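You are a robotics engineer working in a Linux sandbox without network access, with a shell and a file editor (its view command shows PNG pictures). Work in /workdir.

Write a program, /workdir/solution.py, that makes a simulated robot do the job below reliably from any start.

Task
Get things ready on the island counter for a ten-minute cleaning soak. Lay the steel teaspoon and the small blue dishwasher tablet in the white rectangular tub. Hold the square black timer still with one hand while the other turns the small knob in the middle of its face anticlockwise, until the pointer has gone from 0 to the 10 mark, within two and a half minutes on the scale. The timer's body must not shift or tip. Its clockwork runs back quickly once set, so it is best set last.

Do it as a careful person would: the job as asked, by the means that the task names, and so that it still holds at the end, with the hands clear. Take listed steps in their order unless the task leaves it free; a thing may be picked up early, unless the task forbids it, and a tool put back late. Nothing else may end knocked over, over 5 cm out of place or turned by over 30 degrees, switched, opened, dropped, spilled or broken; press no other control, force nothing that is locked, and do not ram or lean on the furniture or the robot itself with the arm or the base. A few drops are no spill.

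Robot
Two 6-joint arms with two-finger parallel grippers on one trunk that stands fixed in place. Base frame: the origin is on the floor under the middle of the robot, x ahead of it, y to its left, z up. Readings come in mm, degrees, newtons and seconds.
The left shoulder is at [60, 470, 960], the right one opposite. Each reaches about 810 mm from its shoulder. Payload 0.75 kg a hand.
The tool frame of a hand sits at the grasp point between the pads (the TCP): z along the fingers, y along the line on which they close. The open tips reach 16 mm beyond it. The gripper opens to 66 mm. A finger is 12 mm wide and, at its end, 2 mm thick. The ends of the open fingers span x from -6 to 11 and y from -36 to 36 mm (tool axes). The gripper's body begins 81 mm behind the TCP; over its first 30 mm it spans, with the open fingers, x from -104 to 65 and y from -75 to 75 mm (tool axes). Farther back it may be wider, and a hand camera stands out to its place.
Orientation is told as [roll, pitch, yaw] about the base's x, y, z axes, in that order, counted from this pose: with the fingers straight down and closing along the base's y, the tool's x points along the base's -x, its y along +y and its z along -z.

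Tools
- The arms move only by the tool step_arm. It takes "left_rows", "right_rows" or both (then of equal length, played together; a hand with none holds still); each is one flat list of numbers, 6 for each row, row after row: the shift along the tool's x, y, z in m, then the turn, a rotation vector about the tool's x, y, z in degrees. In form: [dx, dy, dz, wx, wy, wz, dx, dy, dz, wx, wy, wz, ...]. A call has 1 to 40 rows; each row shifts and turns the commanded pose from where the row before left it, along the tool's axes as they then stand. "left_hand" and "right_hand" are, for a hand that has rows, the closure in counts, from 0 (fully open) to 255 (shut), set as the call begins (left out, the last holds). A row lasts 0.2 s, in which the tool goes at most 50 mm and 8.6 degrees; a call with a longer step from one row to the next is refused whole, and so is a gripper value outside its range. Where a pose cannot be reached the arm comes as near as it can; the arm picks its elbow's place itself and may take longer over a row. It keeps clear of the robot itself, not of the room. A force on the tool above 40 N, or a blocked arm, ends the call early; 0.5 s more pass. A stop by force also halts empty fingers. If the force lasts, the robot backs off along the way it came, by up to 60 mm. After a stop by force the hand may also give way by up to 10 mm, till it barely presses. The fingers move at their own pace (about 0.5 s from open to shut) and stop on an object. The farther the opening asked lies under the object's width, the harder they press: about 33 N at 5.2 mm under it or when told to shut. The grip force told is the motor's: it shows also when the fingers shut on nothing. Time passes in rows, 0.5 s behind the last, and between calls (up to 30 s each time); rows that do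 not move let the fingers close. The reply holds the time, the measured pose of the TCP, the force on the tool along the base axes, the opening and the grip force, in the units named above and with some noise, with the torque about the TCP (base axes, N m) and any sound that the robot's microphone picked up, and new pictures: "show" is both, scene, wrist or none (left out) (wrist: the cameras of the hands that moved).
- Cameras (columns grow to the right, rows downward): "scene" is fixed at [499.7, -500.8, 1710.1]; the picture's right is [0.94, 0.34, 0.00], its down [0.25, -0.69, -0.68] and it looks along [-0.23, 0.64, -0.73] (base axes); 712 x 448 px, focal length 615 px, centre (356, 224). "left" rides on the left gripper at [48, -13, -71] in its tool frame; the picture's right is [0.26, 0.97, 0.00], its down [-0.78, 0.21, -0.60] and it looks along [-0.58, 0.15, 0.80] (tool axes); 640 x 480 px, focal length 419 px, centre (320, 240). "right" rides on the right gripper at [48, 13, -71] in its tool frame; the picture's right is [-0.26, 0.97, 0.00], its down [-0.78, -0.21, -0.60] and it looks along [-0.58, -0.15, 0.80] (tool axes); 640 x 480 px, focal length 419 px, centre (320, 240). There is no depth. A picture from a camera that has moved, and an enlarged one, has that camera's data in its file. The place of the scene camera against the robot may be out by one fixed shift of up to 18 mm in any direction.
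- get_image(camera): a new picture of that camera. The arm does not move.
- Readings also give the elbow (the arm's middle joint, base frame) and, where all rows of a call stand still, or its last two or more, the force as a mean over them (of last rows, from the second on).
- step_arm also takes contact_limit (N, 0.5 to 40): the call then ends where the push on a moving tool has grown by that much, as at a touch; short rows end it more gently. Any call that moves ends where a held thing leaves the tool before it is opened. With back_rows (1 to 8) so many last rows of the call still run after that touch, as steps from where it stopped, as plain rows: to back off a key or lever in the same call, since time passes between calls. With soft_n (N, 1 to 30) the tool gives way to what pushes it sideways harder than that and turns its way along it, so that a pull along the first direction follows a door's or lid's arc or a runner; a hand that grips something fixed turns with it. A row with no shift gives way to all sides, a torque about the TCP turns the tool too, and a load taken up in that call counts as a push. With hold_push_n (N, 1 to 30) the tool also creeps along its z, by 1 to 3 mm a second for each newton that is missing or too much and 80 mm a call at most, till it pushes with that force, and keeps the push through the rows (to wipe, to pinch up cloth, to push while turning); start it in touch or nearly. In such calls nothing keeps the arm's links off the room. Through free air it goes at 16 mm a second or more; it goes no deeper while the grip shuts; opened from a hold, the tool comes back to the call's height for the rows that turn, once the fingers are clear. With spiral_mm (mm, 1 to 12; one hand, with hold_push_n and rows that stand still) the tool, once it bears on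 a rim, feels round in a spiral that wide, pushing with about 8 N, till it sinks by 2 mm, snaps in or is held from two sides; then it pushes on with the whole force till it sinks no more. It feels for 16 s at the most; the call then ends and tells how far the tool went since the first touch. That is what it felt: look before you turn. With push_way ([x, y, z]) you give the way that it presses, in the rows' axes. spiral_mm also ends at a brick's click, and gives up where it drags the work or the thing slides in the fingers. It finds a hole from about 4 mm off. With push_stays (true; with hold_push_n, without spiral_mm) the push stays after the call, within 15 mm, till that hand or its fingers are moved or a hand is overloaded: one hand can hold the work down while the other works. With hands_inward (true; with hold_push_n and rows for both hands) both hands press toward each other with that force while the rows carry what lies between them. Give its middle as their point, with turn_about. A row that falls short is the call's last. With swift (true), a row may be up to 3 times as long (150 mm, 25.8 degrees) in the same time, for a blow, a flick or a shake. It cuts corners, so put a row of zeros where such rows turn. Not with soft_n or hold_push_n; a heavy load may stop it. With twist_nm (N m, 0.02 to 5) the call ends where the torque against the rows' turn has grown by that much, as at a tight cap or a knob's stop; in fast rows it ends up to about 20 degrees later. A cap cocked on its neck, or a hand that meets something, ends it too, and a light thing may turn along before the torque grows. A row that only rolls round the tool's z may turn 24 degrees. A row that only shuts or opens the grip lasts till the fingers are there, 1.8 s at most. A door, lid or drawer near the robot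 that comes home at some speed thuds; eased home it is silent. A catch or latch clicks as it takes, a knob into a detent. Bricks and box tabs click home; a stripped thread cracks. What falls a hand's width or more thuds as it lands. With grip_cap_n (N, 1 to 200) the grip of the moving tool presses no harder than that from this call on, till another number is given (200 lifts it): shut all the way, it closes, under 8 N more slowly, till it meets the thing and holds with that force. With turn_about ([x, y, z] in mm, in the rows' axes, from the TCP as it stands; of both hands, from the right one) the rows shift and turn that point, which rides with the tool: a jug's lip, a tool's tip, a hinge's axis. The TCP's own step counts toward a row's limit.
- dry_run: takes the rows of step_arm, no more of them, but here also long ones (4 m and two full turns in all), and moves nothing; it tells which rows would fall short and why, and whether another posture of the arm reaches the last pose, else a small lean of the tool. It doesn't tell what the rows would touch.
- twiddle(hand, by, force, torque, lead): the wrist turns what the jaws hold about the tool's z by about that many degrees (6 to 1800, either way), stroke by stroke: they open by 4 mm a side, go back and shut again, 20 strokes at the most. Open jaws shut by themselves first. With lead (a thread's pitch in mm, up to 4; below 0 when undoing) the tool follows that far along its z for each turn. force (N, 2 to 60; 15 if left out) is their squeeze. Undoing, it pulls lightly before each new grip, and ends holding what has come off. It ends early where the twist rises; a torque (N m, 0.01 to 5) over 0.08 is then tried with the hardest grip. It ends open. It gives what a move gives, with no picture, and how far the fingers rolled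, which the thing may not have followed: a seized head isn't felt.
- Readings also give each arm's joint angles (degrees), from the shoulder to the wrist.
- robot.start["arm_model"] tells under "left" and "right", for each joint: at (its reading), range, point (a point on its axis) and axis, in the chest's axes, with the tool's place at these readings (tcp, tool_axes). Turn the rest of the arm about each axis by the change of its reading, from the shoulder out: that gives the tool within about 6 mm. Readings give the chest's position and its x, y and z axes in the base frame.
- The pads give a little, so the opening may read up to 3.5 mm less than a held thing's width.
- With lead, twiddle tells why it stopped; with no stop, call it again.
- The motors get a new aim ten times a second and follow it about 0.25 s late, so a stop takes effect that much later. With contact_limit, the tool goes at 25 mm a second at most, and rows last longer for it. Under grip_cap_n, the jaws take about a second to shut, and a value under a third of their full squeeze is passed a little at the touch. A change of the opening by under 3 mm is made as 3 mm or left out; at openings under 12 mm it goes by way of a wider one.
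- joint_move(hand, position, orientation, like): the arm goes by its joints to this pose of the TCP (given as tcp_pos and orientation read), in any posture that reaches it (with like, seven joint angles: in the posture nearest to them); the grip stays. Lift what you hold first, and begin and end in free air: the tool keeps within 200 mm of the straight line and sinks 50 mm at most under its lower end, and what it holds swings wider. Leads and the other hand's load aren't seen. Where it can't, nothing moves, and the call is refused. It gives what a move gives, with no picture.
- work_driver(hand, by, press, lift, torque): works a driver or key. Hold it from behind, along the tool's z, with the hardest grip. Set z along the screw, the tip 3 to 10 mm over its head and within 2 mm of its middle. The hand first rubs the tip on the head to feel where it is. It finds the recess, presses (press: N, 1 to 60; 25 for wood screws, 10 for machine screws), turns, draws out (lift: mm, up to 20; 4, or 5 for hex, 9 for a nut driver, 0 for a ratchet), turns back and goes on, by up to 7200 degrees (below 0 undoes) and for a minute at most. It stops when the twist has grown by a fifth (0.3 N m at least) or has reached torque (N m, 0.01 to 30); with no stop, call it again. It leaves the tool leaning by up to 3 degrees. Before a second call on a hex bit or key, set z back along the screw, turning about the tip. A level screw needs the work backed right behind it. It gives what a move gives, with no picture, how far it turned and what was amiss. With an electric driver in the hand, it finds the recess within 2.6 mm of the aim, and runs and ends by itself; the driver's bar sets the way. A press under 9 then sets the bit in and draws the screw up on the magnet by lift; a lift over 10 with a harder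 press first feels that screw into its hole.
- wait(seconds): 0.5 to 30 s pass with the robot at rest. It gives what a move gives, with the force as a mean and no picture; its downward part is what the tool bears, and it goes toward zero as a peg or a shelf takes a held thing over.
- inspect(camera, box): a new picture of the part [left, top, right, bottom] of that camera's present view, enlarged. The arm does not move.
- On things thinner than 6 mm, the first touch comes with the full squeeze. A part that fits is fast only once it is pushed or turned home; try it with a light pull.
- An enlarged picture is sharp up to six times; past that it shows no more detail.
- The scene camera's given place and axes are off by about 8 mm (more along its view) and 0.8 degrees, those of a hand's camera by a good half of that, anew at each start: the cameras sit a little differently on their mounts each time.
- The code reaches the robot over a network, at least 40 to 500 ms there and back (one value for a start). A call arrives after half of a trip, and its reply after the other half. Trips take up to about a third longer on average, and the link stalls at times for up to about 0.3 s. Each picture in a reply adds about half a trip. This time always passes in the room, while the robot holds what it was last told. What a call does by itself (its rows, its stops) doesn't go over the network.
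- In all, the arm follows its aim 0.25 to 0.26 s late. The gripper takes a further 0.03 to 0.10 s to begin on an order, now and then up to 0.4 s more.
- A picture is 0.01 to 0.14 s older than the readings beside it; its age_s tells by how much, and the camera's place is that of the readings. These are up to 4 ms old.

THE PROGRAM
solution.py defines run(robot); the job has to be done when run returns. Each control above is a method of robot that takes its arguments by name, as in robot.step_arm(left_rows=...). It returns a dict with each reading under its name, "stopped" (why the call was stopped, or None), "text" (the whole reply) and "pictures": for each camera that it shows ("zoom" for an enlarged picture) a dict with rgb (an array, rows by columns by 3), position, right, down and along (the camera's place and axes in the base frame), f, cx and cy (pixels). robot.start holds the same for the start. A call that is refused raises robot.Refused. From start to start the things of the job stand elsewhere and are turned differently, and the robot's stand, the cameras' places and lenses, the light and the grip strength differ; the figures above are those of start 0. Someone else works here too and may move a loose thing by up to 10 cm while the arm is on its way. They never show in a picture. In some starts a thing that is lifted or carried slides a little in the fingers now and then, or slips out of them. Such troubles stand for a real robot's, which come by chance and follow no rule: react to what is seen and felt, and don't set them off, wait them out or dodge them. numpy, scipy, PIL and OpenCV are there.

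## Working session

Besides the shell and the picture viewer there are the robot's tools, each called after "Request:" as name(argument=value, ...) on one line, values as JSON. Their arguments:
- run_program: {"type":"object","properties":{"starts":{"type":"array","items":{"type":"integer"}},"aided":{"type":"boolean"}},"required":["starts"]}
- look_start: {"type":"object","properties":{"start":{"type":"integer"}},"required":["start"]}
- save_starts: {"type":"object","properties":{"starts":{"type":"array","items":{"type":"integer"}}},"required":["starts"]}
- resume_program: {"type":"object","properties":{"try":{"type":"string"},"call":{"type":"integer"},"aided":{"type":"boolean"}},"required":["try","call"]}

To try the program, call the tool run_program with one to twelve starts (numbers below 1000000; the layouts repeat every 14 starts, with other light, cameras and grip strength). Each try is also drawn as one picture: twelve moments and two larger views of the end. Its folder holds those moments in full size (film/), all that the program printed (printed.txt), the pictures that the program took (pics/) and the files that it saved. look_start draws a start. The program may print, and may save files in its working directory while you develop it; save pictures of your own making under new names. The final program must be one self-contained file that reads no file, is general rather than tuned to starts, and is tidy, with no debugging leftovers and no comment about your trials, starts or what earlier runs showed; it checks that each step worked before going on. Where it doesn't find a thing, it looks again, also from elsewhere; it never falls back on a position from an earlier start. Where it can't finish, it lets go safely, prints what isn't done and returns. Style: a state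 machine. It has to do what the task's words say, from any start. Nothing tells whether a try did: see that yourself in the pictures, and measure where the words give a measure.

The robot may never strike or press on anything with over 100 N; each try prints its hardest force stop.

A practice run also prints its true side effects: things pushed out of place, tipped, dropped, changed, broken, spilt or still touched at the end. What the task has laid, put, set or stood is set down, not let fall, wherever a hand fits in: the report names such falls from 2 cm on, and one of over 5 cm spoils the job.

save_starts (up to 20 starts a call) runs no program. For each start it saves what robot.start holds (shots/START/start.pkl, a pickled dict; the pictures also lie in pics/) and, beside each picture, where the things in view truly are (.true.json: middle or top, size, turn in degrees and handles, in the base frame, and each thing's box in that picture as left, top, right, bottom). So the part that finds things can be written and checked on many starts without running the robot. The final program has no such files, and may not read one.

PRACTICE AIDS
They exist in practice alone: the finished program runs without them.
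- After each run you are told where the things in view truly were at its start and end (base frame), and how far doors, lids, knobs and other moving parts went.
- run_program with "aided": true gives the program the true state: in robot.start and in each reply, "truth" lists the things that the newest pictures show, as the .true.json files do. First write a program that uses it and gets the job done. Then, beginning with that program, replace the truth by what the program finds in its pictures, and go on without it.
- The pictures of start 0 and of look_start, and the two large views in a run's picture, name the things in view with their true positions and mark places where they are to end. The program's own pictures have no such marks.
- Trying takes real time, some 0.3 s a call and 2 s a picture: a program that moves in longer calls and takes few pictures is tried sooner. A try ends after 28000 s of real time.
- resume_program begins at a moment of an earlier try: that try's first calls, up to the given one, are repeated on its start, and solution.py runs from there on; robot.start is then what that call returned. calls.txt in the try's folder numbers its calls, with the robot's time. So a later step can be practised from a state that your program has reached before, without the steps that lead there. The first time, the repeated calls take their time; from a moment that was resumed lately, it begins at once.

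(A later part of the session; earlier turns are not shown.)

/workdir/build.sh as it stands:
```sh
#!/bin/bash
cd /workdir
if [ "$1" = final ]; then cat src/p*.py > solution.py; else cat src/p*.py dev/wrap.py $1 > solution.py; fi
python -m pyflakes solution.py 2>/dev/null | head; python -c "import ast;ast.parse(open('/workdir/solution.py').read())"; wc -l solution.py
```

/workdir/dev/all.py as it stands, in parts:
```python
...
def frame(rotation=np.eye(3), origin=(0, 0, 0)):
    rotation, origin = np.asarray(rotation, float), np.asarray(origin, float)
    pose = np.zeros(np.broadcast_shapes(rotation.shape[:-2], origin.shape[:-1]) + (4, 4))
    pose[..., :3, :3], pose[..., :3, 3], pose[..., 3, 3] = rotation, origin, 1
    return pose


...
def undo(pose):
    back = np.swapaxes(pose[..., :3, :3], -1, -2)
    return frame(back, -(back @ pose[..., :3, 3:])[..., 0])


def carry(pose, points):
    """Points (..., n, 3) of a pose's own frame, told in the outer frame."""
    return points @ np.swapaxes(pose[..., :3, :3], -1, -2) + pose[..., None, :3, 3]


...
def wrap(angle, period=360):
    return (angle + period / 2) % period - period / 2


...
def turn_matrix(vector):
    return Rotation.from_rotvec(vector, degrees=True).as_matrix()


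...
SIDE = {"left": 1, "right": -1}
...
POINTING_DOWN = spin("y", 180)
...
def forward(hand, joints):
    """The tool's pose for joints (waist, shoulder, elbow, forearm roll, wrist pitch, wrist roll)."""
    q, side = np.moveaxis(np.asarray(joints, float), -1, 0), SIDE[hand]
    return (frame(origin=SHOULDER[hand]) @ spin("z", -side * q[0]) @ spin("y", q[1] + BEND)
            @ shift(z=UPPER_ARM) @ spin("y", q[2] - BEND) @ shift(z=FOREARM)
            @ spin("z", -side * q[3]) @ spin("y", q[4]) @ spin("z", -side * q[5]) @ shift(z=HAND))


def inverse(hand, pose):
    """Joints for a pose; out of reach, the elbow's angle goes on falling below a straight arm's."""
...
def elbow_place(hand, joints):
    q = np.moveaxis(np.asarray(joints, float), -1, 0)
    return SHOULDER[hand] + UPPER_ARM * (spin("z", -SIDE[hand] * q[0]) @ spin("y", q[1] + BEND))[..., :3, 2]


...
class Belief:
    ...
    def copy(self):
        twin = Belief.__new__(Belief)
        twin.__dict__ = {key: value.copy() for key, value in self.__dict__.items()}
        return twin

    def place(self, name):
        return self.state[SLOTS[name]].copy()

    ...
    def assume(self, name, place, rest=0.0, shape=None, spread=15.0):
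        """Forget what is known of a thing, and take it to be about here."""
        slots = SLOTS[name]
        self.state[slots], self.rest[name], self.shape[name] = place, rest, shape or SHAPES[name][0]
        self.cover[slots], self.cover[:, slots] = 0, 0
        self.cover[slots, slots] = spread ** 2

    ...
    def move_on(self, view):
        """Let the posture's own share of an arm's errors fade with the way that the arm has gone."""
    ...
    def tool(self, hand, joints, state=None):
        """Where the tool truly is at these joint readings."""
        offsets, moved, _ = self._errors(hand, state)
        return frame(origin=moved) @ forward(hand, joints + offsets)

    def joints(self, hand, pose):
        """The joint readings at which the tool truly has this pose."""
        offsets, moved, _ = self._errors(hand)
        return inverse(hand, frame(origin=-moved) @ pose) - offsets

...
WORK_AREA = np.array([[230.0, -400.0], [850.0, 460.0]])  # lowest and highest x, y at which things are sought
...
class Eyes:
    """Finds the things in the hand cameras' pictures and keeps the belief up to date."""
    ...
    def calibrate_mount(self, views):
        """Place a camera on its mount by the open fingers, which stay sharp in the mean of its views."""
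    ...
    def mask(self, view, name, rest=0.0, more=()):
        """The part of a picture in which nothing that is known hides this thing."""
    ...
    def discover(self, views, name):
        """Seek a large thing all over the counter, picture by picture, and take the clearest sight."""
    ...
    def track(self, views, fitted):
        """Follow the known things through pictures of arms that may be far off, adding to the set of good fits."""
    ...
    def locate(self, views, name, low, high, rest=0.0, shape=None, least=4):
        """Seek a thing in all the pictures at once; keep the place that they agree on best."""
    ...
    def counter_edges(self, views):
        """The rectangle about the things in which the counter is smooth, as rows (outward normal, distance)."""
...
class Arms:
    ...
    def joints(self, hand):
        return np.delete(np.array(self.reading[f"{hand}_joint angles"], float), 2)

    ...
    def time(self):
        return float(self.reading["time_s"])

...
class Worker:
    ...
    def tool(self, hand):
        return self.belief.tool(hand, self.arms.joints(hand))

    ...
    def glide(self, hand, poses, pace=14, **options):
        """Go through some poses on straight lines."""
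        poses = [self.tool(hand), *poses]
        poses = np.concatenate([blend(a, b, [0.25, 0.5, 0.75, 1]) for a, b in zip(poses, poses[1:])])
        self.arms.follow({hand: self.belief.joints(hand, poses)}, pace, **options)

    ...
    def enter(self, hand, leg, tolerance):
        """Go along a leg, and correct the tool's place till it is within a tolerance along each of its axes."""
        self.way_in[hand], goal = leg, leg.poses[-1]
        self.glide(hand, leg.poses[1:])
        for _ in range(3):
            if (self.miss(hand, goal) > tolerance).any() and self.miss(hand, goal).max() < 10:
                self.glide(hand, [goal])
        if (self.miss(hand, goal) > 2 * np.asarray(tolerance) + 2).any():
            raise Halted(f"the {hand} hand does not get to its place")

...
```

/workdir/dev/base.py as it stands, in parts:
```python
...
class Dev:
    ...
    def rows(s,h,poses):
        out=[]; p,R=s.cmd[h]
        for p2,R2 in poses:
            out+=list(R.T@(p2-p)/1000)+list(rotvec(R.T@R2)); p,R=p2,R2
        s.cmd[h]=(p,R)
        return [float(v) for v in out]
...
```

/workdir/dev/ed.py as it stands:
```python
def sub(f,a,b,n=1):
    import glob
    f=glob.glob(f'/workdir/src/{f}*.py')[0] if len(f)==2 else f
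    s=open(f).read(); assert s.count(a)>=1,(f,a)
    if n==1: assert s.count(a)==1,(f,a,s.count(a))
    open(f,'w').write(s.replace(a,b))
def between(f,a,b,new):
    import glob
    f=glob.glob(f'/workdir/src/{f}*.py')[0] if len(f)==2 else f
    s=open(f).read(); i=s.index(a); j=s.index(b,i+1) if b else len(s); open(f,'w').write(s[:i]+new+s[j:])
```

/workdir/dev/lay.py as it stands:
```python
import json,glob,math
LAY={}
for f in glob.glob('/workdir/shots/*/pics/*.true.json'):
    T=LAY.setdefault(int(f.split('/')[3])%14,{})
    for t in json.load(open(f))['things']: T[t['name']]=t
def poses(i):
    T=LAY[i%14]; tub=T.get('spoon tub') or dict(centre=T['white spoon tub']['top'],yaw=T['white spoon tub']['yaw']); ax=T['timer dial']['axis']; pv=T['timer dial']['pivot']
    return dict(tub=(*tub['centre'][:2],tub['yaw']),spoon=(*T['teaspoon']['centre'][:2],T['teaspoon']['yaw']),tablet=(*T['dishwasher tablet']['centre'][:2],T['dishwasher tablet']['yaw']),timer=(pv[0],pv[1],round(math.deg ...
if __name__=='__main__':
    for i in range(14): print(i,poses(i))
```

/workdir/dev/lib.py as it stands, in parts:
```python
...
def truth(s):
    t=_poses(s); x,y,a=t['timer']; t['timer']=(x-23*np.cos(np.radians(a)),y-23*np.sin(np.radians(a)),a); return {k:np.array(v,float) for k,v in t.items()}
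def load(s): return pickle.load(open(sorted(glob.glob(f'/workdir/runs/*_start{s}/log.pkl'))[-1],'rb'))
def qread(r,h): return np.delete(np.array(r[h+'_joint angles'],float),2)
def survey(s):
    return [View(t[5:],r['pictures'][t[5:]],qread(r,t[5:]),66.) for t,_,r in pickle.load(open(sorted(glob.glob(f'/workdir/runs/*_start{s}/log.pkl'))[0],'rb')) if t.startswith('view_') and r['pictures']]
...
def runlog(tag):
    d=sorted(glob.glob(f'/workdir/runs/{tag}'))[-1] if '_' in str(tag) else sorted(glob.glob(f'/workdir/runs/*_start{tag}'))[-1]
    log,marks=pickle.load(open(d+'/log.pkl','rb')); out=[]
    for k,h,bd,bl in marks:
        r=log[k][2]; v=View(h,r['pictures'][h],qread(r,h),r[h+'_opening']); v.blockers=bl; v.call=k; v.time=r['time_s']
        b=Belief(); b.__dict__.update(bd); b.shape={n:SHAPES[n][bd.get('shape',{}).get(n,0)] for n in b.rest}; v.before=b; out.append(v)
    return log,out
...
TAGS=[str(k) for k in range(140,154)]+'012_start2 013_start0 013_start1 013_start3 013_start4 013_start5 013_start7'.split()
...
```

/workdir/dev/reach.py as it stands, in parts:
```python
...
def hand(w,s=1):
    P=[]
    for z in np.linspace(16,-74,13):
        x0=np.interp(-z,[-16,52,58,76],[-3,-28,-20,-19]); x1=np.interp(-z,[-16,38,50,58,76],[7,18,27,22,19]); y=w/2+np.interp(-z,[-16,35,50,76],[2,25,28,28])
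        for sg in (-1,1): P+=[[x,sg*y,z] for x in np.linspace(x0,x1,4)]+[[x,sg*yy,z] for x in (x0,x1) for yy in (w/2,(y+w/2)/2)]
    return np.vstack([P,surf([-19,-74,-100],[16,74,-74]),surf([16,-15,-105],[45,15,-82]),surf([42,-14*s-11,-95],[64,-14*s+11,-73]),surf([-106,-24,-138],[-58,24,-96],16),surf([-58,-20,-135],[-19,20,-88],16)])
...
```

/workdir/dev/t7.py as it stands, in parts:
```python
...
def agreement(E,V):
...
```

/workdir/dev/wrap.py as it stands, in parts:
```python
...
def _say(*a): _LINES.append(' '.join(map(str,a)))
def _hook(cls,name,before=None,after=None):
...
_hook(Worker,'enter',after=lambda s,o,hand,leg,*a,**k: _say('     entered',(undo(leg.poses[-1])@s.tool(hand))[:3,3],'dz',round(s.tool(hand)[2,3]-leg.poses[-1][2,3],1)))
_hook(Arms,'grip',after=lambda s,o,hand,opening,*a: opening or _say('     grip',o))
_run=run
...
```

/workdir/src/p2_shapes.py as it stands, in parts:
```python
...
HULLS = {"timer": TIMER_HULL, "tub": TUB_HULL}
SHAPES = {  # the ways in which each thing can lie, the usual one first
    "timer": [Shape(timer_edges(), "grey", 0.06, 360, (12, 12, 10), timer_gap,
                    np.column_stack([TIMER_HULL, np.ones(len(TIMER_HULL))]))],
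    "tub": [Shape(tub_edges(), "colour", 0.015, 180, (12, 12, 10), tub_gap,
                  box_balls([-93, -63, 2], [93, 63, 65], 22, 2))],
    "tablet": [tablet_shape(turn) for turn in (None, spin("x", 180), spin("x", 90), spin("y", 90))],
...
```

```bash
cd /workdir/dev && export OMP_NUM_THREADS=1 OPENBLAS_NUM_THREADS=1 && cat ed.py && python - <<'E'
from ed import *
between('p4','    def calibrate_arms(self, views):','    def locate(self',
'''    def agreement(self, views):
        """The share of the large things' edges that show where they should, for the arm that does worse."""
        counts, belief = {hand: np.zeros(2) for hand in SIDE}, self.belief.copy()
        for view, name in itertools.product(views, HULLS):
            belief.move_on(view)
            fit = belief.fit(view, name, self.mask(view, name))
            counts[view.hand] += fit.hits, fit.probes
        return min(hits / (probes + 20) for hits, probes in counts.values())

    def calibrate_arms(self, views):
        """Find the tub and the timer, and by them the errors of both arms; tells whether that has worked.

        An early false match can mislead all the others, so several orders are tried till all agree."""
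        blank, best = self.belief, (0.75, self.belief)
        for ordered, (first, second) in itertools.product((views, views[::-1]), itertools.permutations(HULLS)):
            self.belief = blank.copy()
            fitted = self.track(ordered, set()) if self.discover(views, first) else set()
            before = self.belief.copy()
            if len(fitted) > 1 and self.locate(views, second, *WORK_AREA):
                before.assume(second, self.belief.place(second))
                self.belief = before
                self.track(ordered, fitted)
                best = max(best, (self.agreement(views), self.belief), key=lambda entry: entry[0])
            if best[0] > 0.87:
                break
        self.belief = best[1]
        return self.belief is not blank

''')
E
grep -n "HULLS =" ../src/p2_shapes.py
cat > t8.py <<'E'
from lib import *
from multiprocessing import Pool
cv2.setNumThreads(1)
_a=Eyes.agreement
def ag(s,V):
    a=_a(s,V); s.ags.append(round(a,2)); return a
Eyes.agreement=ag
def one(tag):
    out=[];t=time.time(); s=int(tag.split('start')[-1])
    V=survey(s) if 140<=s<154 else runlog(tag)[1][:8]
    E=Eyes(); tr=truth(s); E.ags=[]
    views={h:[v for v in V if v.hand==h] for h in SIDE}
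    for h in SIDE: E.calibrate_mount(views[h])
    V=[views[hand][k] for k in (3, 2, 1, 0) for hand in SIDE]
    ok=E.calibrate_arms(V); out.append(E.ags)
    if not ok: return tag+f' FAILED {E.ags}'
    for name in ('tablet','spoon'): E.locate(V,name,*WORK_AREA)
    E.belief.counter=E.counter_edges(V)
    for name in SHAPES:
        e=E.belief.place(name)-tr[name]; e[2]=wrap(e[2],SHAPES[name][0].symmetry); out.append(f'{name[:3]} {e.round().astype(int) if name in E.belief.shape else None}')
    d=dict(E.belief.__dict__); d['shape']=list(d['shape'])
    pickle.dump(d,open(f'/tmp/belief_{tag}.pkl','wb'))
    return f'{tag} {time.time()-t:.0f}s '+' '.join(map(str,out))
with Pool(2) as p:
    for o in p.imap(one,sys.argv[1:] or TAGS+[d.split('/')[-1] for d in sorted(glob.glob('/workdir/runs/01[4-9]_*')+glob.glob('/workdir/runs/0[2-9]*_*'))]): print(o,flush=True)
E
python t8.py
```

```text
def sub(f,a,b,n=1):
    import glob
    f=glob.glob(f'/workdir/src/{f}*.py')[0] if len(f)==2 else f
    s=open(f).read(); assert s.count(a)>=1,(f,a)
    if n==1: assert s.count(a)==1,(f,a,s.count(a))
    open(f,'w').write(s.replace(a,b))
def between(f,a,b,new):
    import glob
    f=glob.glob(f'/workdir/src/{f}*.py')[0] if len(f)==2 else f
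    s=open(f).read(); i=s.index(a); j=s.index(b,i+1) if b else len(s); open(f,'w').write(s[:i]+new+s[j:])
171:HULLS = {"timer": TIMER_HULL, "tub": TUB_HULL}
140 11s [np.float64(0.88)] tim [-5 -3  0] tub [-3 -3  0] tab [-4 -2  0] spo [-3 -2  0]
141 13s [np.float64(0.91)] tim [-1  0  0] tub [-1  1  0] tab [-3  0  0] spo [-2  1  0]
142 11s [np.float64(0.93)] tim [0 0 0] tub [0 1 0] tab [-1  0  0] spo [0 1 0]
143 11s [np.float64(0.89)] tim [ 0 -2  0] tub [ 1 -2  0] tab [ 1 -2  0] spo [ 1 -1  0]
144 27s [np.float64(0.49), np.float64(0.92)] tim [-9  3  0] tub [-10   4   1] tab [-11   2   0] spo [-10   3   0]
145 11s [np.float64(0.92)] tim [0 0 0] tub [ 2 -1 -1] tab [1 0 0] spo [1 0 0]
146 11s [np.float64(0.94)] tim [-4  4  0] tub [-6  3  0] tab [-4  2  0] spo [-5  2  0]
147 13s [np.float64(0.9)] tim [6 1 1] tub [5 1 0] tab [5 0 0] spo [5 0 0]
148 16s [np.float64(0.94)] tim [ -7 -10  -1] tub [ -3 -11  -1] tab [-3 -8  0] spo [-5 -7 -1]
149 11s [np.float64(0.89)] tim [0 9 0] tub [-2 11  1] tab [0 9 0] spo [-1  9  0]
150 11s [np.float64(0.96)] tim [ 3 -6  0] tub [ 4 -7  0] tab [ 3 -5 -1] spo [ 5 -4 -1]
151 12s [np.float64(0.87)] tim [3 5 0] tub [2 6 0] tab [2 5 0] spo [ 1  5 -1]
152 11s [np.float64(0.95)] tim [1 5 1] tub [0 6 0] tab [1 4 1] spo [0 4 0]
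153 19s [np.float64(0.85), np.float64(0.87)] tim [0 0 0] tub [ 0 -1  0] tab [-1 -1  0] spo [ 0 -1 -1]
012_start2 14s [np.float64(0.91)] tim [-1  2  0] tub [-1  2  0] tab [-1  2  0] spo [-2  2  0]
013_start0 11s [np.float64(0.88)] tim [-4 -3  0] tub [-2 -3  0] tab [-3 -2  0] spo [-3 -1  0]
013_start1 45s [np.float64(0.41), np.float64(0.84), np.float64(0.81), np.float64(0.84)] tim [ 0 -1  0] tub [0 0 1] tab [-1 -1  1] spo [-1  0 -1]
013_start3 12s [np.float64(0.87)] tim [ 2 -2  0] tub [ 1 -2  1] tab [ 2 -2  0] spo [ 1 -1  1]
013_start4 28s [np.float64(0.31), np.float64(0.92)] tim [-10   3   0] tub [-11   4   1] tab [-11   3   0] spo [-11   3   0]
013_start5 11s [np.float64(0.93)] tim [1 0 0] tub [ 2 -1 -1] tab [1 0 0] spo [1 0 0]
013_start7 17s [np.float64(0.86), np.float64(0.89)] tim [5 1 1] tub [4 0 0] tab [ 4 -1  0] spo [ 4 -1  0]
014_start14 11s [np.float64(0.91)] tim [-4 -4  0] tub [-2 -3  0] tab [-3 -2  0] spo [-3 -2  0]
014_start15 13s [np.float64(0.89)] tim [1 0 0] tub [1 1 0] tab [-1  0  0] spo [-1  1  0]
014_start17 11s [np.float64(0.88)] tim [ 1 -1  0] tub [2 0 0] tab [ 1 -1  0] spo [1 0 0]
014_start18 24s [np.float64(0.35), np.float64(0.94)] tim [-9  1  0] tub [-10   2   1] tab [-10   1   0] spo [-11   2   0]
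015_start20 11s [np.float64(0.94)] tim [-4  3  0] tub [-5  2 -1] tab [-4  2  0] spo [-4  2  0]
015_start22 15s [np.float64(0.89)] tim [ -7 -10  -1] tub [ -3 -12  -1] tab [-3 -7  0] spo [-5 -7 -1]
015_start23 11s [np.float64(0.91)] tim [0 9 0] tub [-2 10  1] tab [0 9 0] spo [-1  9  0]
015_start24 11s [np.float64(0.95)] tim [ 4 -6  0] tub [ 6 -7  0] tab [ 4 -5 -1] spo [ 7 -4 -1]
015_start29 25s [np.float64(0.45), np.float64(0.87)] tim [ 0 -1  0] tub [ 0 -1  0] tab [-1 -1  0] spo [-1  0 -1]
015_start47 11s [np.float64(0.88)] tim [0 0 0] tub [ 0  0 -1] tab [0 0 0] spo [0 0 0]
016_start25 11s [np.float64(0.94)] tim [2 4 0] tub [2 5 0] tab [1 5 0] spo [1 4 0]
016_start27 13s [np.float64(0.88)] tim [0 1 0] tub [ 0 -1  0] tab [0 0 0] spo [-1  0 -1]
016_start34 13s [np.float64(0.94)] tim [-4  3  0] tub [-6  3  0] tab [-5  1  0] spo [-5  1  0]
016_start48 12s [np.float64(0.95)] tim [-3  3  0] tub [-4  3  0] tab [-4  1  0] spo [-4  2  0]
016_start49 15s [np.float64(0.94)] tim [5 2 0] tub [4 2 0] tab [3 2 0] spo [4 1 0]
016_start54 12s [np.float64(0.89)] tim [1 4 1] tub [-1  5  0] tab [0 3 1] spo [0 5 0]
017_start56 12s [np.float64(0.91)] tim [-5 -3  0] tub [-3 -3  0] tab [-4 -2  0] spo [-3 -2  0]
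017_start57 45s [np.float64(0.41), np.float64(0.84), np.float64(0.84), np.float64(0.84)] tim [-1 -1  0] tub [-1  0  0] tab [-2 -1  0] spo [-3 -1 -1]
017_start58 12s [np.float64(0.95)] tim [0 0 0] tub [-2  0  0] tab [-2 -1  0] spo [-1  0  0]
017_start59 12s [np.float64(0.91)] tim [ 0 -2  0] tub [ 1 -2  0] tab [ 0 -1  0] spo [ 1 -1  0]
017_start60 36s [np.float64(0.56), np.float64(0.93)] tim [-10   3   0] tub [-11   5   1] tab [-11   3   0] spo [-11   3   1]
017_start61 11s [np.float64(0.88)] tim [1 0 0] tub [ 2  0 -1] tab [1 0 0] spo [1 0 0]
017_start63 13s [np.float64(0.9)] tim [5 3 0] tub [4 2 0] tab [4 1 0] spo [4 1 0]
017_start64 15s [np.float64(0.92)] tim [ -7 -10  -1] tub [ -3 -11  -1] tab [-3 -8  0] spo [-5 -7 -1]
017_start65 11s [np.float64(0.91)] tim [0 9 1] tub [-3 10  1] tab [0 9 1] spo [-2  9  0]
017_start66 11s [np.float64(0.95)] tim [ 3 -6  0] tub [ 5 -7  0] tab [ 3 -6 -1] spo [ 6 -5 -1]
017_start67 11s [np.float64(0.92)] tim [3 5 0] tub [2 6 0] tab [2 5 0] spo [1 6 0]
017_start69 12s [np.float64(0.91)] tim [-1  1  0] tub [ 0 -1  0] tab [-1  0  0] spo [-1  0 -1]
```

```bash
cd /workdir/dev && export OMP_NUM_THREADS=1 OPENBLAS_NUM_THREADS=1 && python - <<'E'
from ed import *
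sub('p4','''        for ordered, (first, second) in itertools.product((views, views[::-1]), itertools.permutations(HULLS)):''','''        for ordered, (second, first) in itertools.product((views, views[::-1]), itertools.permutations(HULLS)):''')
E
grep -n "def agreement" -A32 ../src/p4_eyes.py; cat calls.py; python calls.py 017_start61 39 48 right; python calls.py 017_start61 70 80 right
```

```text
113:    def agreement(self, views):
114-        """The share of the large things' edges that show where they should, for the arm that does worse."""
115-        counts, belief = {hand: np.zeros(2) for hand in SIDE}, self.belief.copy()
116-        for view, name in itertools.product(views, HULLS):
117-            belief.move_on(view)
118-            fit = belief.fit(view, name, self.mask(view, name))
119-            counts[view.hand] += fit.hits, fit.probes
120-        return min(hits / (probes + 20) for hits, probes in counts.values())
121-
122-    def calibrate_arms(self, views):
123-        """Find the tub and the timer, and by them the errors of both arms; tells whether that has worked.
124-
125-        An early false match can mislead all the others, so several orders are tried till all agree."""
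126-        blank, best = self.belief, (0.75, self.belief)
127-        for ordered, (second, first) in itertools.product((views, views[::-1]), itertools.permutations(HULLS)):
128-            self.belief = blank.copy()
129-            fitted = self.track(ordered, set()) if self.discover(views, first) else set()
130-            before = self.belief.copy()
131-            if len(fitted) > 1 and self.locate(views, second, *WORK_AREA):
132-                before.assume(second, self.belief.place(second))
133-                self.belief = before
134-                self.track(ordered, fitted)
135-                best = max(best, (self.agreement(views), self.belief), key=lambda entry: entry[0])
136-            if best[0] > 0.87:
137-                break
138-        self.belief = best[1]
139-        return self.belief is not blank
140-
141-    def locate(self, views, name, low, high, rest=0.0, shape=None, least=4):
142-        """Seek a thing in all the pictures at once; keep the place that they agree on best."""
143-        before, best, shape = self.belief, (least, self.belief), shape or SHAPES[name][0]
144-        guesses = self.guesses(views, name, shape, low, high, rest)
145-        for guess in guesses + [guesses[0] + [0, 0, 180]] * (shape.symmetry == 360):
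from lib import *
log,V=runlog(sys.argv[1]); h=sys.argv[4]
for k in range(int(sys.argv[2]),min(len(log),int(sys.argv[3]))):
    n,a,r=log[k]
    print(k,n[:4],' '.join(f'{x[0]}{len(y)//6}' if 'rows' in x else f'{x}={y}' for x,y in a.items())[:44],r['time_s'],f"+{r['time_s']-log[k-1][2]['time_s']:.1f}",np.array(r[h+'_ft_force']).round(),qread(r,h),np.array(r[h+'_tcp_pos']))
39 step r12 160.9 +3.1 [-4. -8. -7.] [ 56.3  22.5  70.4 -16.   53.4  13.8] [ 418.6  -10.8 1039.6]
40 step r11 164.0 +3.1 [-11. -18.  -8.] [58.4 38.7 49.4 -3.1 30.8  0.6] [ 436.5  130.4 1071.4]
41 step r1 show=wrist 165.0 +1.0 [ -5. -10.  -4.] [58.4 38.7 49.3 -3.1 30.8  0.6] [ 436.6  130.4 1071.6]
42 step r12 168.3 +3.3 [14. 25.  4.] [58.2 54.4 36.8 -2.8 29.2  0.4] [460.2 165.4 979.9]
43 step r1 grip_cap_n=200.0 right_hand=193 169.5 +1.2 [ -8. -13.  -5.] [58.2 54.3 36.9 -2.9 29.4  0.4] [460.1 164.8 979.3]
44 step r11 170.8 +1.3 [-11. -20.   1.] [58.2 52.2 38.9 -3.3 29.5  0.5] [458.2 160.3 990.1]
45 step r12 172.2 +1.4 [-18. -29.  -6.] [58.2 49.9 40.6 -2.7 29.   0.3] [ 454.9  157.7 1007.3]
46 step r13 175.7 +3.5 [5. 8. 1.] [58.4 39.5 47.5 -3.1 31.6  0.8] [ 437.6  133.2 1074.3]
47 step r24 181.3 +5.6 [-5. -7. -7.] [ 54.1  28.3  55.4  22.3  37.6 107. ] [ 411.2   93.7 1133.4]
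70 step r17 280.1 +5.2 [-16. -23. -11.] [  56.6   45.1   33.    -2.    46.  -141.4] [ 456.9  122.9 1079.3]
71 step r1 show=wrist 281.0 +0.9 [-14. -22. -10.] [  56.6   45.1   32.9   -2.    46.  -141.4] [ 456.9  123.  1080.1]
72 step r12 284.6 +3.6 [-11. -21.  -4.] [  56.7   53.9   33.6   -2.2   37.2 -140.7] [471.4 147.  987.9]
73 step r5 286.3 +1.7 [ 7. 12.  2.] [  56.8   54.1   33.9   -2.    37.3 -141.2] [469.3 147.4 982. ]
74 step r5 288.1 +1.8 [ 5. 10.  0.] [  56.8   54.6   33.7   -2.5   37.4 -140.5] [470.5 147.  977.1]
75 step r1 grip_cap_n=200.0 right_hand=89 289.2 +1.1 [ 2.  3. -1.] [  56.8   54.6   33.4   -2.5   37.4 -140.5] [471.  147.4 980.1]
76 step r10 292.0 +2.8 [-1. -2. -2.] [  56.9   44.1   36.4   -2.9   44.  -140.4] [ 455.   122.3 1070.2]
77 step r40 293.9 +1.9 [-5. -9. -1.] [  56.8   42.7   38.6   -1.3   43.9 -135.6] [ 449.9  119.5 1071.1]
78 step r40 302.7 +8.8 [-10. -15.  -5.] [54.7 26.6 62.9 27.1 36.7 32.8] [ 389.8   90.9 1099.5]
79 step r20 307.6 +4.9 [4. 4. 3.] [45.7 30.2 60.1 49.2 41.2 89.8] [ 444.5   66.1 1101. ]
```

```bash
cd /workdir/dev && export OMP_NUM_THREADS=1 OPENBLAS_NUM_THREADS=1 && grep -h entered ../runs/01[67]_*/trace.txt | wc -l && python - <<'E'
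from ed import *
sub('p7','''        """Go along a leg, and correct the tool's place till it is within a tolerance along each of its axes."""''',
'''        """Go along a leg; repeat its last stretch till the tool is within a tolerance along each of its axes."""''')
sub('p7','''                self.glide(hand, [goal])
''','''                self.glide(hand, leg.poses[-2:], 18)
''')
s=open('wrap.py').read()
s=s.replace("_hook(Arms,'grip'","""_hook(Worker,'glide',after=lambda s,o,hand,poses,*a,**k: k.get('free',True) and _say('       glided',hand[0],len(poses),(undo(poses[-1])@s.tool(hand))[:3,3],np.round(100*(s.arms.joints(hand)-s.belief.joints(hand,poses[-1]))).astype(int),s.arms.time()))
_hook(Eyes,'agreement',after=lambda s,a,v: _say('     agreement',round(a,2)))
_hook(Arms,'grip'""")
open('wrap.py','w').write(s)
E
cd .. && ./build.sh
```

```text
133
1961 solution.py
```

Request:
run_program(starts=[48,60,61,62])

```text
start 48: the program ran to its end; ended at 446 s after 128 calls; force stops 0; side effects: none; picture: runs/018_start48/film.png
truly, at the start (base frame, mm): teaspoon middle [383.0, -53.0, 956.0], turned -30.0 degrees; white spoon tub top [595.0, 45.0, 954.0], turned -90.0 degrees; dishwasher tablet middle [356.0, -186.0, 958.0], turned -45.0 degrees; visual timer middle [579.0, -151.0, 1048.0], turned 176.0 degrees; timer dial middle [582.0, -107.0, 1048.0], turned to 0.0 degrees (shut 0.0, open 330.0); spoon tub middle [595.0, 45.0, 984.0], turned -90.0 degrees
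truly, at the end (base frame, mm): teaspoon middle [641.0, 51.0, 960.0], turned -68.0 degrees; white spoon tub top [632.0, 45.0, 954.0], turned -90.0 degrees; dishwasher tablet middle [607.0, -16.0, 962.0], turned -13.0 degrees; visual timer middle [578.0, -149.0, 1048.0], turned 177.0 degrees; timer dial middle [581.0, -105.0, 1048.0], turned to 59.7 degrees (shut 0.0, open 330.0); spoon tub middle [632.0, 45.0, 984.0], turned -90.0 degrees; muffin cup middle [560.0, 53.0, 801.0], turned -180.0 degrees; island baking cupboard top drawer middle [660.0, 43.0, 811.0], slid to 0.0 (shut 0.0, open 225.0); muffin cup middle [460.0, 54.0, 801.0], turned -180.0 degrees; muffin cup middle [659.0, 53.0, 801.0], turned -180.0 degrees; muffin cup middle [759.0, 55.0, 801.0], turned -180.0 degrees; muffin cup middle [862.0, 52.0, 801.0], turned -180.0 degrees
truly, parts that move: timer dial turns from 0 (shut) to 330 (open) degrees: 0 at the start, 0 to 70.1 on the way, 59.7 at the end; island baking cupboard top drawer slides from 0 (shut) to 225 (open) mm: 0 at the start, 0 to 0 on the way, 0 at the end
The spoon and the tablet are in the tub, and the timer is set.
take pick seek:spo slid seek:tub pick seek:tab seek:tim slid seek:tub turn turn turn turn turn turn cpu 415 calls 129

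start 60: the program ran to its end; ended at 258 s after 84 calls; force stops 0; side effects: none; picture: runs/018_start60/film.png
truly, at the start (base frame, mm): teaspoon middle [380.0, 180.0, 955.0], turned 0.0 degrees; white spoon tub top [658.0, 195.0, 954.0], turned 163.0 degrees; dishwasher tablet middle [396.0, 237.0, 958.0], turned -3.0 degrees; visual timer middle [403.0, 36.0, 1048.0], turned 47.0 degrees; timer dial middle [435.0, 5.0, 1048.0], turned to 0.0 degrees (shut 0.0, open 330.0); spoon tub middle [658.0, 195.0, 984.0], turned 163.0 degrees
truly, at the end (base frame, mm): teaspoon middle [664.0, 195.0, 960.0], turned -1.0 degrees; white spoon tub top [658.0, 195.0, 954.0], turned 163.0 degrees; dishwasher tablet middle [669.0, 159.0, 962.0], turned 29.0 degrees; visual timer middle [403.0, 32.0, 1048.0], turned 48.0 degrees; timer dial middle [436.0, 3.0, 1048.0], turned to 59.9 degrees (shut 0.0, open 330.0); spoon tub middle [658.0, 195.0, 984.0], turned 163.0 degrees
truly, parts that move: timer dial turns from 0 (shut) to 330 (open) degrees: 0 at the start, 0 to 70.5 on the way, 59.9 at the end
The spoon and the tablet are in the tub, and the timer is set.
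take pick seek:spo pick seek:tab seek:tim turn turn cpu 32 calls 85

start 61: the program ran to its end; ended at 468 s after 136 calls; force stops 3, the hardest at 40 N; side effects: none; picture: runs/018_start61/film.png
truly, at the start (base frame, mm): teaspoon middle [472.0, 29.0, 956.0], turned 42.0 degrees; white spoon tub top [721.0, 171.0, 954.0], turned -105.0 degrees; dishwasher tablet middle [513.0, -61.0, 958.0], turned -179.0 degrees; visual timer middle [581.0, -20.0, 1048.0], turned -90.0 degrees; timer dial middle [537.0, -20.0, 1048.0], turned to 0.0 degrees (shut 0.0, open 330.0)
truly, at the end (base frame, mm): teaspoon middle [722.0, 172.0, 960.0], turned 77.0 degrees; white spoon tub top [707.0, 173.0, 954.0], turned -99.0 degrees; dishwasher tablet middle [701.0, 170.0, 967.0], turned 180.0 degrees; visual timer middle [580.0, -21.0, 1048.0], turned -91.0 degrees; timer dial middle [535.0, -21.0, 1048.0], turned to 57.4 degrees (shut 0.0, open 330.0); spoon tub middle [707.0, 173.0, 984.0], turned -99.0 degrees
truly, parts that move: timer dial turns from 0 (shut) to 330 (open) degrees: 0 at the start, 0 to 67.9 on the way, 57.4 at the end; island baking cupboard top drawer slides from 0 (shut) to 225 (open) mm: 0 at the start, 0 to 0 on the way, 0 at the end
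The spoon and the tablet are in the tub, and the timer is set.
take slid seek:tub pick seek:spo pick seek:spo pick seek:tab pick seek:tab slid seek:tub seek:tim turn cpu 124 calls 137

start 62: the program ran to its end; ended at 428 s after 118 calls; force stops 0; side effects: none; picture: runs/018_start62/film.png
truly, at the start (base frame, mm): teaspoon middle [383.0, -53.0, 956.0], turned -30.0 degrees; white spoon tub top [595.0, 45.0, 954.0], turned -90.0 degrees; dishwasher tablet middle [356.0, -186.0, 958.0], turned -45.0 degrees; visual timer middle [579.0, -151.0, 1048.0], turned 176.0 degrees; timer dial middle [582.0, -107.0, 1048.0], turned to 0.0 degrees (shut 0.0, open 330.0); spoon tub middle [595.0, 45.0, 984.0], turned -90.0 degrees
truly, at the end (base frame, mm): teaspoon middle [642.0, 49.0, 960.0], turned -50.0 degrees; white spoon tub top [635.0, 40.0, 954.0], turned -71.0 degrees; dishwasher tablet middle [625.0, -20.0, 962.0], turned -11.0 degrees; visual timer middle [578.0, -150.0, 1048.0], turned 177.0 degrees; timer dial middle [581.0, -106.0, 1048.0], turned to 59.4 degrees (shut 0.0, open 330.0); spoon tub middle [635.0, 40.0, 984.0], turned -71.0 degrees; muffin cup middle [560.0, 53.0, 801.0], turned -180.0 degrees; island baking cupboard top drawer middle [660.0, 43.0, 811.0], slid to 0.0 (shut 0.0, open 225.0); muffin cup middle [659.0, 53.0, 801.0], turned -180.0 degrees; muffin cup middle [460.0, 54.0, 801.0], turned -180.0 degrees
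truly, parts that move: timer dial turns from 0 (shut) to 330 (open) degrees: 0 at the start, 0 to 70.6 on the way, 59.4 at the end; island baking cupboard top drawer slides from 0 (shut) to 225 (open) mm: 0 at the start, 0 to 0 on the way, 0 at the end
The spoon and the tablet are in the tub, and the timer is set.
take pick seek:spo slid seek:tub pick seek:tab seek:tim slid seek:tub turn turn turn turn cpu 409 calls 119
```

```bash
cd /workdir && for s in 48 60 61 62; do echo == $s; grep -h "glided\|entered\|pointer\|turn_knob\|hold_timer\|grip\|agree" runs/018_start$s/trace.txt | cut -c1-140 | awk '/hold_timer/{f=1} f||/agree/' ; done
```

```text
== 48
     agreement 0.94
 296.8 #74 hold_timer timer  plan l 10.4 [-6.9 56.9  1.9] hold 3.6 [-47.4   8.6  -0.5   0.4   1.9] 24
       glided r 3 [1.2 1.9 1.2] [  7  27 -18  21  -4 -24] 329.6
       glided r 2 [ 0.5 -1.3 -0.4] [ -3 -13  12   1  26  -4] 331.7
       glided r 2 [-0.2  0.7  0.2] [ -3  37 -68  21  46 -24] 333.8
     entered [-0.2  0.7  0.2] dz -0.1
     grip 45.1
 336.2 #83 turn_knob timer 
     pointer 0.3
       glided l 2 [ 1.7  2.3 -1.1] [ -1 -35  67 -93  94  82] 340.1
       glided l 2 [ 0.   0.7 -0.4] [  9   5   7 -23  64   2] 342.9
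     entered [ 0.   0.7 -0.4] dz 0.6
     grip 23.1
       glided l 4 [0.4 4.  1.1] [  0  11 -55 -12  27  35] 355.2
 355.2 #90 turn_knob timer 
     pointer 15.4
       glided l 2 [1.8 3.2 0.3] [-12 -22  -2 -18   4   0] 358.6
       glided l 2 [ 1.1 -1.1 -0.3] [ -12   -2   38 -118   34  120] 361.2
       glided l 2 [ 0.2 -3.6 -0.1] [ -2  38   8 -88  54  80] 363.8
       glided l 2 [-1.1  1.8  0.4] [  8   8 -42  32 -16 -30] 366.4
     entered [-1.1  1.8  0.4] dz 1.8
     grip 23.1
       glided l 4 [-0.4  4.5 -0.4] [ 10 -25   3 -21  44  29] 378.0
 378.0 #99 turn_knob timer 
     pointer 18.2
       glided l 2 [-2.3  0.8 -0.7] [ 17 -12  18 -36   4  20] 381.1
       glided l 2 [-0.6  0.4  0. ] [  7   8 -12  -6  14  20] 383.7
     entered [-0.6  0.4  0. ] dz 0.4
     grip 23.1
       glided l 4 [1.8 0.5 0.9] [  -2   12  -40  121   -3 -122] 395.3
 395.3 #106 turn_knob timer 
     pointer 29.6
       glided l 2 [-0.1 -0.   0.9] [   4   29  -63  103  -20 -108] 398.4
     entered [-0.1 -0.   0.9] dz 0.1
     grip 23.1
       glided l 4 [0.4 3.2 0.4] [ -5 -17 -12 -29  -5  38] 410.8
 410.8 #112 turn_knob timer 
     pointer 42.1
       glided l 2 [ 0.8 -1.4  0.2] [  -2    6  -12  108  -17 -105] 413.9
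       glided l 2 [ 1.1  0.1 -0.3] [-12 -24  38 -42  -7  35] 416.5
     entered [ 1.1  0.1 -0.3] dz 0.1
     grip 23.1
       glided l 4 [ 0.5 -2.3  0.1] [ -1  18  -4  37   0 -59] 428.5
 428.5 #119 turn_knob timer 
     pointer 52.7
       glided l 2 [-0.7 -0.2  0.5] [  2  23 -34 -12  -4 -16] 431.6
     entered [-0.7 -0.2  0.5] dz -0.2
     grip 23.1
 441.4 #125 check_pointer timer 
     pointer 63.6
     pointer 59.6
== 60
     agreement 0.93
 169.5 #53 hold_timer timer  plan r 6.0 [-64.1 -54.9  19.8] hold 5.3 [-88.7  15.4  -9.8   0.2  10. ] 72
       glided l 3 [1.7 1.3 0.1] [  0  46 -63 -13   7  24] 190.6
       glided l 2 [-1.  -0.2 -1.2] [-10  -4 -13   7  17  14] 192.6
     entered [-1.  -0.2 -1.2] dz 1.3
     grip 47.5
 194.9 #60 turn_knob timer 
     pointer 0.4
       glided r 2 [-1.9 -1.   1.5] [ -6  22   2  -4   7 -16] 199.3
       glided r 2 [-0.  -1.2  2.6] [ 14   2  42   6 -23   4] 201.3
       glided r 2 [ 0.2  1.1 -1.3] [ -6  -8  -8   6 -13  -6] 203.4
       glided r 2 [-1.1 -2.9  1.7] [  4 -38 112 -14 -33   4] 205.4
     entered [-1.1 -2.9  1.7] dz -3.0
     grip 22.3
 217.3 #69 check_pointer timer 
     pointer None
     pointer 48.0
 235.8 #74 turn_knob timer 
     pointer 38.4
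       glided r 2 [ 2.2  2.  -2. ] [   6   30 -118   -3   63   14] 240.2
       glided r 2 [-1.2  0.5  1.5] [ -4  40 -38  17   3 -26] 242.2
     entered [-1.2  0.5  1.5] dz -1.4
     grip 23.0
 252.4 #81 check_pointer timer 
     pointer 64.8
     pointer 60.6
== 61
     agreement 0.89
 409.1 #114 hold_timer timer  plan l 1.9 [33.9 -0.   0.5] hold 1.6 [-93.2   4.7  -0.1   0.2   2.7] 72
       glided r 3 [-1.5  2.1  5.6] [ 59  36 -57  49  15  -4] 432.3
       glided r 2 [-2.1  1.3  2.7] [ 29  16 -27  59  25 -24] 434.7
       glided r 2 [-4.7  1.5  1.8] [ 19   6 -47  59  55  -4] 436.9
       glided r 2 [-2.1  1.2  0.9] [  9   6 -17  39  45  26] 439.0
     entered [-2.1  1.2  0.9] dz 2.1
     grip 45.2
 441.2 #124 turn_knob timer 
     pointer 1.3
       glided l 2 [-1.1  3.4  0.7] [   3   35 -137   83   71  -85] 444.9
       glided l 2 [-2.7  3.4  0.4] [   3   15 -117   73   21  -65] 447.3
       glided l 2 [-1.   5.7  1.6] [-17 -15 -67  43  31 -55] 449.9
       glided l 2 [-2.   2.3  1.2] [ -7  15 -97  63  -9 -75] 452.1
     entered [-2.   2.3  1.2] dz 3.0
     grip 23.2
 462.2 #133 check_pointer timer 
     pointer 62.9
     pointer 58.3
== 62
     agreement 0.9
 294.2 #77 hold_timer timer  plan l 14.0 [-8.1 54.3 13.9] hold 3.7 [-39.8  -1.1  -0.6   0.8   5.7] 32
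       glided r 3 [0.9 1.5 0.2] [10 10 -5 11 -7 13] 327.7
       glided r 2 [-0.1  0.9 -0.6] [ 10 -10  15  -9 -27 -17] 329.9
       glided r 2 [-0.1  0.3  0.2] [  0  10 -15   1   3   3] 331.9
     entered [-0.1  0.3  0.2] dz -0.0
     grip 44.8
 334.2 #86 turn_knob timer 
     pointer -0.4
       glided l 2 [ 0.5 -2.   0.7] [   8   39  -52  167    0 -160] 341.3
       glided l 2 [ 1.3 -1.6 -0.8] [ -2 -11  48  27  40 -20] 344.2
       glided l 2 [ 0.4 -0.6 -0.1] [ -2  -1   8   7   0 -30] 346.9
     entered [ 0.4 -0.6 -0.1] dz -0.6
     grip 23.2
       glided l 4 [1.3 0.1 0.3] [-17  -2  -1 -48 -15  36] 361.4
 361.4 #94 turn_knob timer 
     pointer 21.4
       glided l 2 [-0.9 -1.   0.3] [  0  10 -16  -8 -39  -5] 366.9
       glided l 2 [ 1.8 -0.3  0.3] [  0  10 -16 122  21 -95] 369.6
       glided l 2 [0.9 0.7 0.8] [  0  20 -46  72   1 -65] 372.3
     entered [0.9 0.7 0.8] dz 0.8
     grip 23.2
       glided l 4 [-0.6  2.8 -0.6] [ 16 -33  18  62   8 -66] 386.9
 386.9 #102 turn_knob timer 
     pointer 33.2
       glided l 2 [-0.7 -2.3 -1.2] [ 10 -11  56  25  31 -51] 390.2
       glided l 2 [ 1.1 -0.6 -0.2] [-10 -11  26 -15   1  29] 392.9
     entered [ 1.1 -0.6 -0.2] dz -0.6
     grip 23.2
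       glided l 4 [1.  1.3 0.2] [-14 -16   3 -40 -20  14] 407.4
 407.4 #109 turn_knob timer 
     pointer 49.7
       glided l 2 [ 0.2 -0.9  0.1] [ -2  11  -2 -19  11  16] 410.7
     entered [ 0.2 -0.9  0.1] dz -0.9
     grip 23.2
 422.2 #115 check_pointer timer 
     pointer 63.2
     pointer 59.0
```

```bash
cd /workdir/dev && export OMP_NUM_THREADS=1 OPENBLAS_NUM_THREADS=1 && cat > cmds.py <<'E'
from lib import *
np.set_printoptions(precision=2, suppress=True, linewidth=200)
def commands(log):
    """reconstruct commanded poses for every call"""
    cmd={h:forward(h,qread(log[0][2],h)) for h in SIDE}; out={}
    for k,(n,a,r) in enumerate(log):
        if isinstance(r,str) or k==0: continue
        if n=='joint_move':
            h=a['hand']; cmd[h]=frame(Rotation.from_euler('xyz',a['orientation'],degrees=True).as_matrix(),a['position'])@POINTING_DOWN
        if n=='step_arm':
            for h in SIDE:
                if h+'_rows' in a:
                    P=[cmd[h]]
                    for row in np.reshape(a[h+'_rows'],(-1,6)): P.append(P[-1]@frame(turn_matrix(row[3:]),row[:3]*1000))
                    cmd[h]=forward(h,qread(r,h)) if r['stopped'] else P[-1]; out[k,h]=inverse(h,np.array(P))
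    return out
if __name__=='__main__':
    log,V=runlog(sys.argv[1]); h=sys.argv[4]; C=commands(log)
    for k in range(int(sys.argv[2]),int(sys.argv[3])):
        if (k,h) in C:
            q=qread(log[k][2],h); print(k,len(C[k,h])-1,log[k][2]['time_s'],q,np.array(log[k][2][h+'_ft_force']))
            for j in map(int,sys.argv[5]): print('    j',j,C[k,h][:,j]-q[j])
E
python cmds.py 018_start60 59 68 right 12; python cmds.py 018_start61 123 131 left 12
```

```text
60 1 195.8 [32.8 40.5 41.9 59.2 85.5 64.4] [4.9 3.2 3.6]
    j 1 [-1.13 -1.13]
    j 2 [-0.73 -0.73]
61 14 199.3 [40.3 38.2 44.6 37.3 77.  72.5] [-7.1 -5.3 -6.1]
    j 1 [ 1.17 -0.49 -1.02 -1.5  -1.93 -2.31 -2.65 -2.9  -3.13 -1.36 -0.67 -0.55 -0.55 -0.55 -1.64]
    j 2 [-3.43 -2.92 -2.64 -2.41 -2.21 -2.08 -1.98 -1.96 -1.99 -1.21 -0.66 -0.42 -0.42 -0.42 -0.42]
62 7 201.3 [40.5 38.  45.  37.4 76.7 72.7] [ 0.2 -0.4 -1.8]
    j 1 [-1.44 -2.63 -2.93 -0.65 -0.48 -0.48 -0.48 -1.51]
    j 2 [-0.82 -1.32 -2.02 -1.18 -0.84 -0.84 -0.84 -0.83]
63 7 203.4 [40.3 37.9 44.5 37.4 76.8 72.6] [-7.9 -5.5 -5.1]
    j 1 [-1.41 -2.65 -2.83 -0.57 -0.39 -0.39 -0.39 -1.41]
    j 2 [-0.33 -0.54 -1.57 -0.95 -0.59 -0.59 -0.59 -0.46]
64 7 205.4 [40.4 37.6 45.7 37.2 76.6 72.7] [-11.8 -10.1  -8.7]
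    j 1 [-1.11 -2.41 -2.52 -0.21 -0.05 -0.05 -0.05 -1.09]
    j 2 [-1.66 -2.11 -2.66 -2.07 -1.75 -1.75 -1.75 -1.63]
65 1 207.4 [40.4 37.6 45.9 37.3 76.5 72.3] [-11.6  -8.5  -3.7]
    j 1 [-1.09 -1.09]
    j 2 [-1.83 -1.83]
66 27 213.5 [ 38.8  27.   97.1 123.1  54.6 -50.8] [12.5 11.2  1.4]
    j 1 [ 9.51  6.72  4.    1.55 -0.57 -2.32 -3.66 -4.71 -5.52 -6.15 -6.63 -6.98 -7.22 -7.35 -7.38 -6.88 -5.14 -4.9  -4.56 -4.09 -3.47 -2.66 -1.63 -0.79 -0.34 -0.34 -0.34 -1.38]
    j 2 [-53.03 -49.31 -43.73 -38.49 -33.64 -29.28 -25.65 -22.54 -19.83 -17.46 -15.35 -13.46 -11.74 -10.19  -8.76  -7.42  -6.18  -5.02  -3.94  -2.94  -2.03  -1.26  -0.63  -0.32  -0.19  -0.19  -0.19   0.06]
67 1 214.5 [ 38.8  26.9  97.2 123.   54.8 -50.8] [6.8 6.4 0.5]
    j 1 [-1.28 -1.28]
    j 2 [-0.04 -0.04]
124 1 442.1 [ 66.4  44.4  60.9 -94.9  70.7  50.6] [-0.2  1.   0. ]
    j 1 [-2.51 -2.51]
    j 2 [1.29 1.29]
125 9 444.9 [ 60.7  49.6  51.2 -95.4  63.4  46.7] [-3.   5.5 -2. ]
    j 1 [-7.71 -5.72 -5.09 -4.37 -2.85 -1.74 -1.18 -1.18 -1.18 -2.38]
    j 2 [10.99  8.12  7.25  6.22  3.33  1.2   0.12  0.12  0.12  0.62]
126 8 447.3 [ 60.7  49.4  51.4 -95.5  62.9  46.9] [ 4.  -6.5  0.1]
    j 1 [-2.18 -3.96 -5.79 -3.21 -1.87 -1.19 -1.19 -1.19 -2.29]
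    j 2 [0.42 1.51 5.44 4.09 1.53 0.22 0.22 0.22 0.57]
127 8 449.9 [ 60.5  49.1  51.9 -95.8  63.   47. ] [-4.2  6.2 -0.7]
    j 1 [-1.99 -3.82 -5.56 -2.97 -1.65 -0.98 -0.98 -0.98 -2.03]
    j 2 [0.07 1.18 5.06 3.83 1.31 0.02 0.02 0.02 0.22]
128 7 452.1 [ 60.6  49.4  51.6 -95.6  62.6  46.8] [-7.7 14.7 -2.7]
    j 1 [-2.33 -4.71 -6.02 -2.12 -1.19 -1.19 -1.19 -2.29]
    j 2 [0.52 2.7  5.86 2.39 0.62 0.62 0.62 0.67]
129 1 453.7 [ 60.6  49.4  51.5 -95.3  62.7  46.9] [-2.4  7.   0.8]
    j 1 [-2.29 -2.29]
    j 2 [0.77 0.77]
130 22 458.9 [ 60.4  48.9  52.6 -95.9  62.8 116.5] [ 3.3 -3.3 -0.2]
    j 1 [-1.79 -2.48 -2.86 -2.93 -2.97 -3.   -3.03 -3.06 -3.09 -3.12 -3.15 -3.18 -3.21 -3.24 -3.26 -3.29 -3.32 -3.35 -3.37 -3.38 -3.38 -3.38 -2.34]
    j 2 [-0.33 -1.14 -0.71 -0.31 -0.16 -0.12 -0.08 -0.03  0.02  0.07  0.12  0.18  0.24  0.3   0.36  0.42  0.48  0.54  0.58  0.6   0.6   0.6   0.7 ]
```

```bash
cd /workdir/dev && export OMP_NUM_THREADS=1 OPENBLAS_NUM_THREADS=1 && cat > sag1.py <<'E'
from cmds import *
from multiprocessing import Pool
def one(d):
    log,marks=pickle.load(open(d+'/log.pkl','rb')); C=commands(log); rows=[]
    for (k,h),c in C.items():
        r=log[k][2]
        if len(c)<7 or r['stopped'] or np.abs(c[-2]-c[-4]).max()>1e-4: continue
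        q=qread(r,h); q0=qread(log[k-1][2],h) if not isinstance(log[k-1][2],str) else q
        rows.append(dict(run=d.split('/')[-1],k=k,h=h,q=q,q0=q0,c=c,op=r[h+'_opening'],gf=r[h+'_grip_force'],tcp=np.array(r[h+'_tcp_pos']),f=np.array(r[h+'_ft_force'])))
    return rows
with Pool(2) as p: R=sum(p.map(one,sorted(glob.glob('/workdir/runs/01[5-9]_*')+glob.glob('/workdir/runs/0[2-9]*_*'))),[])
pickle.dump(R,open('/tmp/sag.pkl','wb')); print(len(R))
E
python sag1.py; cat > sag2.py <<'E'
from lib import *
import matplotlib; matplotlib.use('Agg'); import matplotlib.pyplot as plt
R=[r for r in pickle.load(open('/tmp/sag.pkl','rb')) if r['gf']<3]
def torque(hand,joints):
    nudged = joints[..., None, :] + np.vstack([np.zeros(6), np.eye(6)])
    hand_middle = carry(forward(hand, nudged), np.array([[-8, 0, -135]]))[..., 0, 2]
    energy = 9.81e-3 * (0.83 * elbow_place(hand, nudged)[..., 2] + 1.28 * hand_middle)
    return (energy[..., :1] - energy[..., 1:]) / np.radians(1)
fig,ax=plt.subplots(2,3,figsize=(18,10))
for j in range(6):
    D=[]
    for r in R:
        c=r['c'][:,j]; d=np.diff(c[-8:-3]) if len(c)>8 else np.diff(c[:-3])
        if not ((d>0.02).all() or (d<-0.02).all()) or abs(d.sum())<1.5: continue
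        D.append([torque(r['h'],r['q'])[j] if j else r['q'][2],r['q'][j]-c[-2],np.sign(d.sum())])
    D=np.array(D); a=ax.flat[j]; a.scatter(D[:,0],D[:,1],c=D[:,2],s=5,cmap='coolwarm'); a.set_title(f'j{j} {len(D)}'); a.grid()
plt.tight_layout(); plt.savefig('/workdir/my/p.png',dpi=90)
E
python sag2.py
```

```text
1234Traceback (most recent call last):
  File "/workdir/dev/sag2.py", line 2, in <module>
    import matplotlib; matplotlib.use('Agg'); import matplotlib.pyplot as plt
    ^^^^^^^^^^^^^^^^^
ModuleNotFoundError: No module named 'matplotlib'
```

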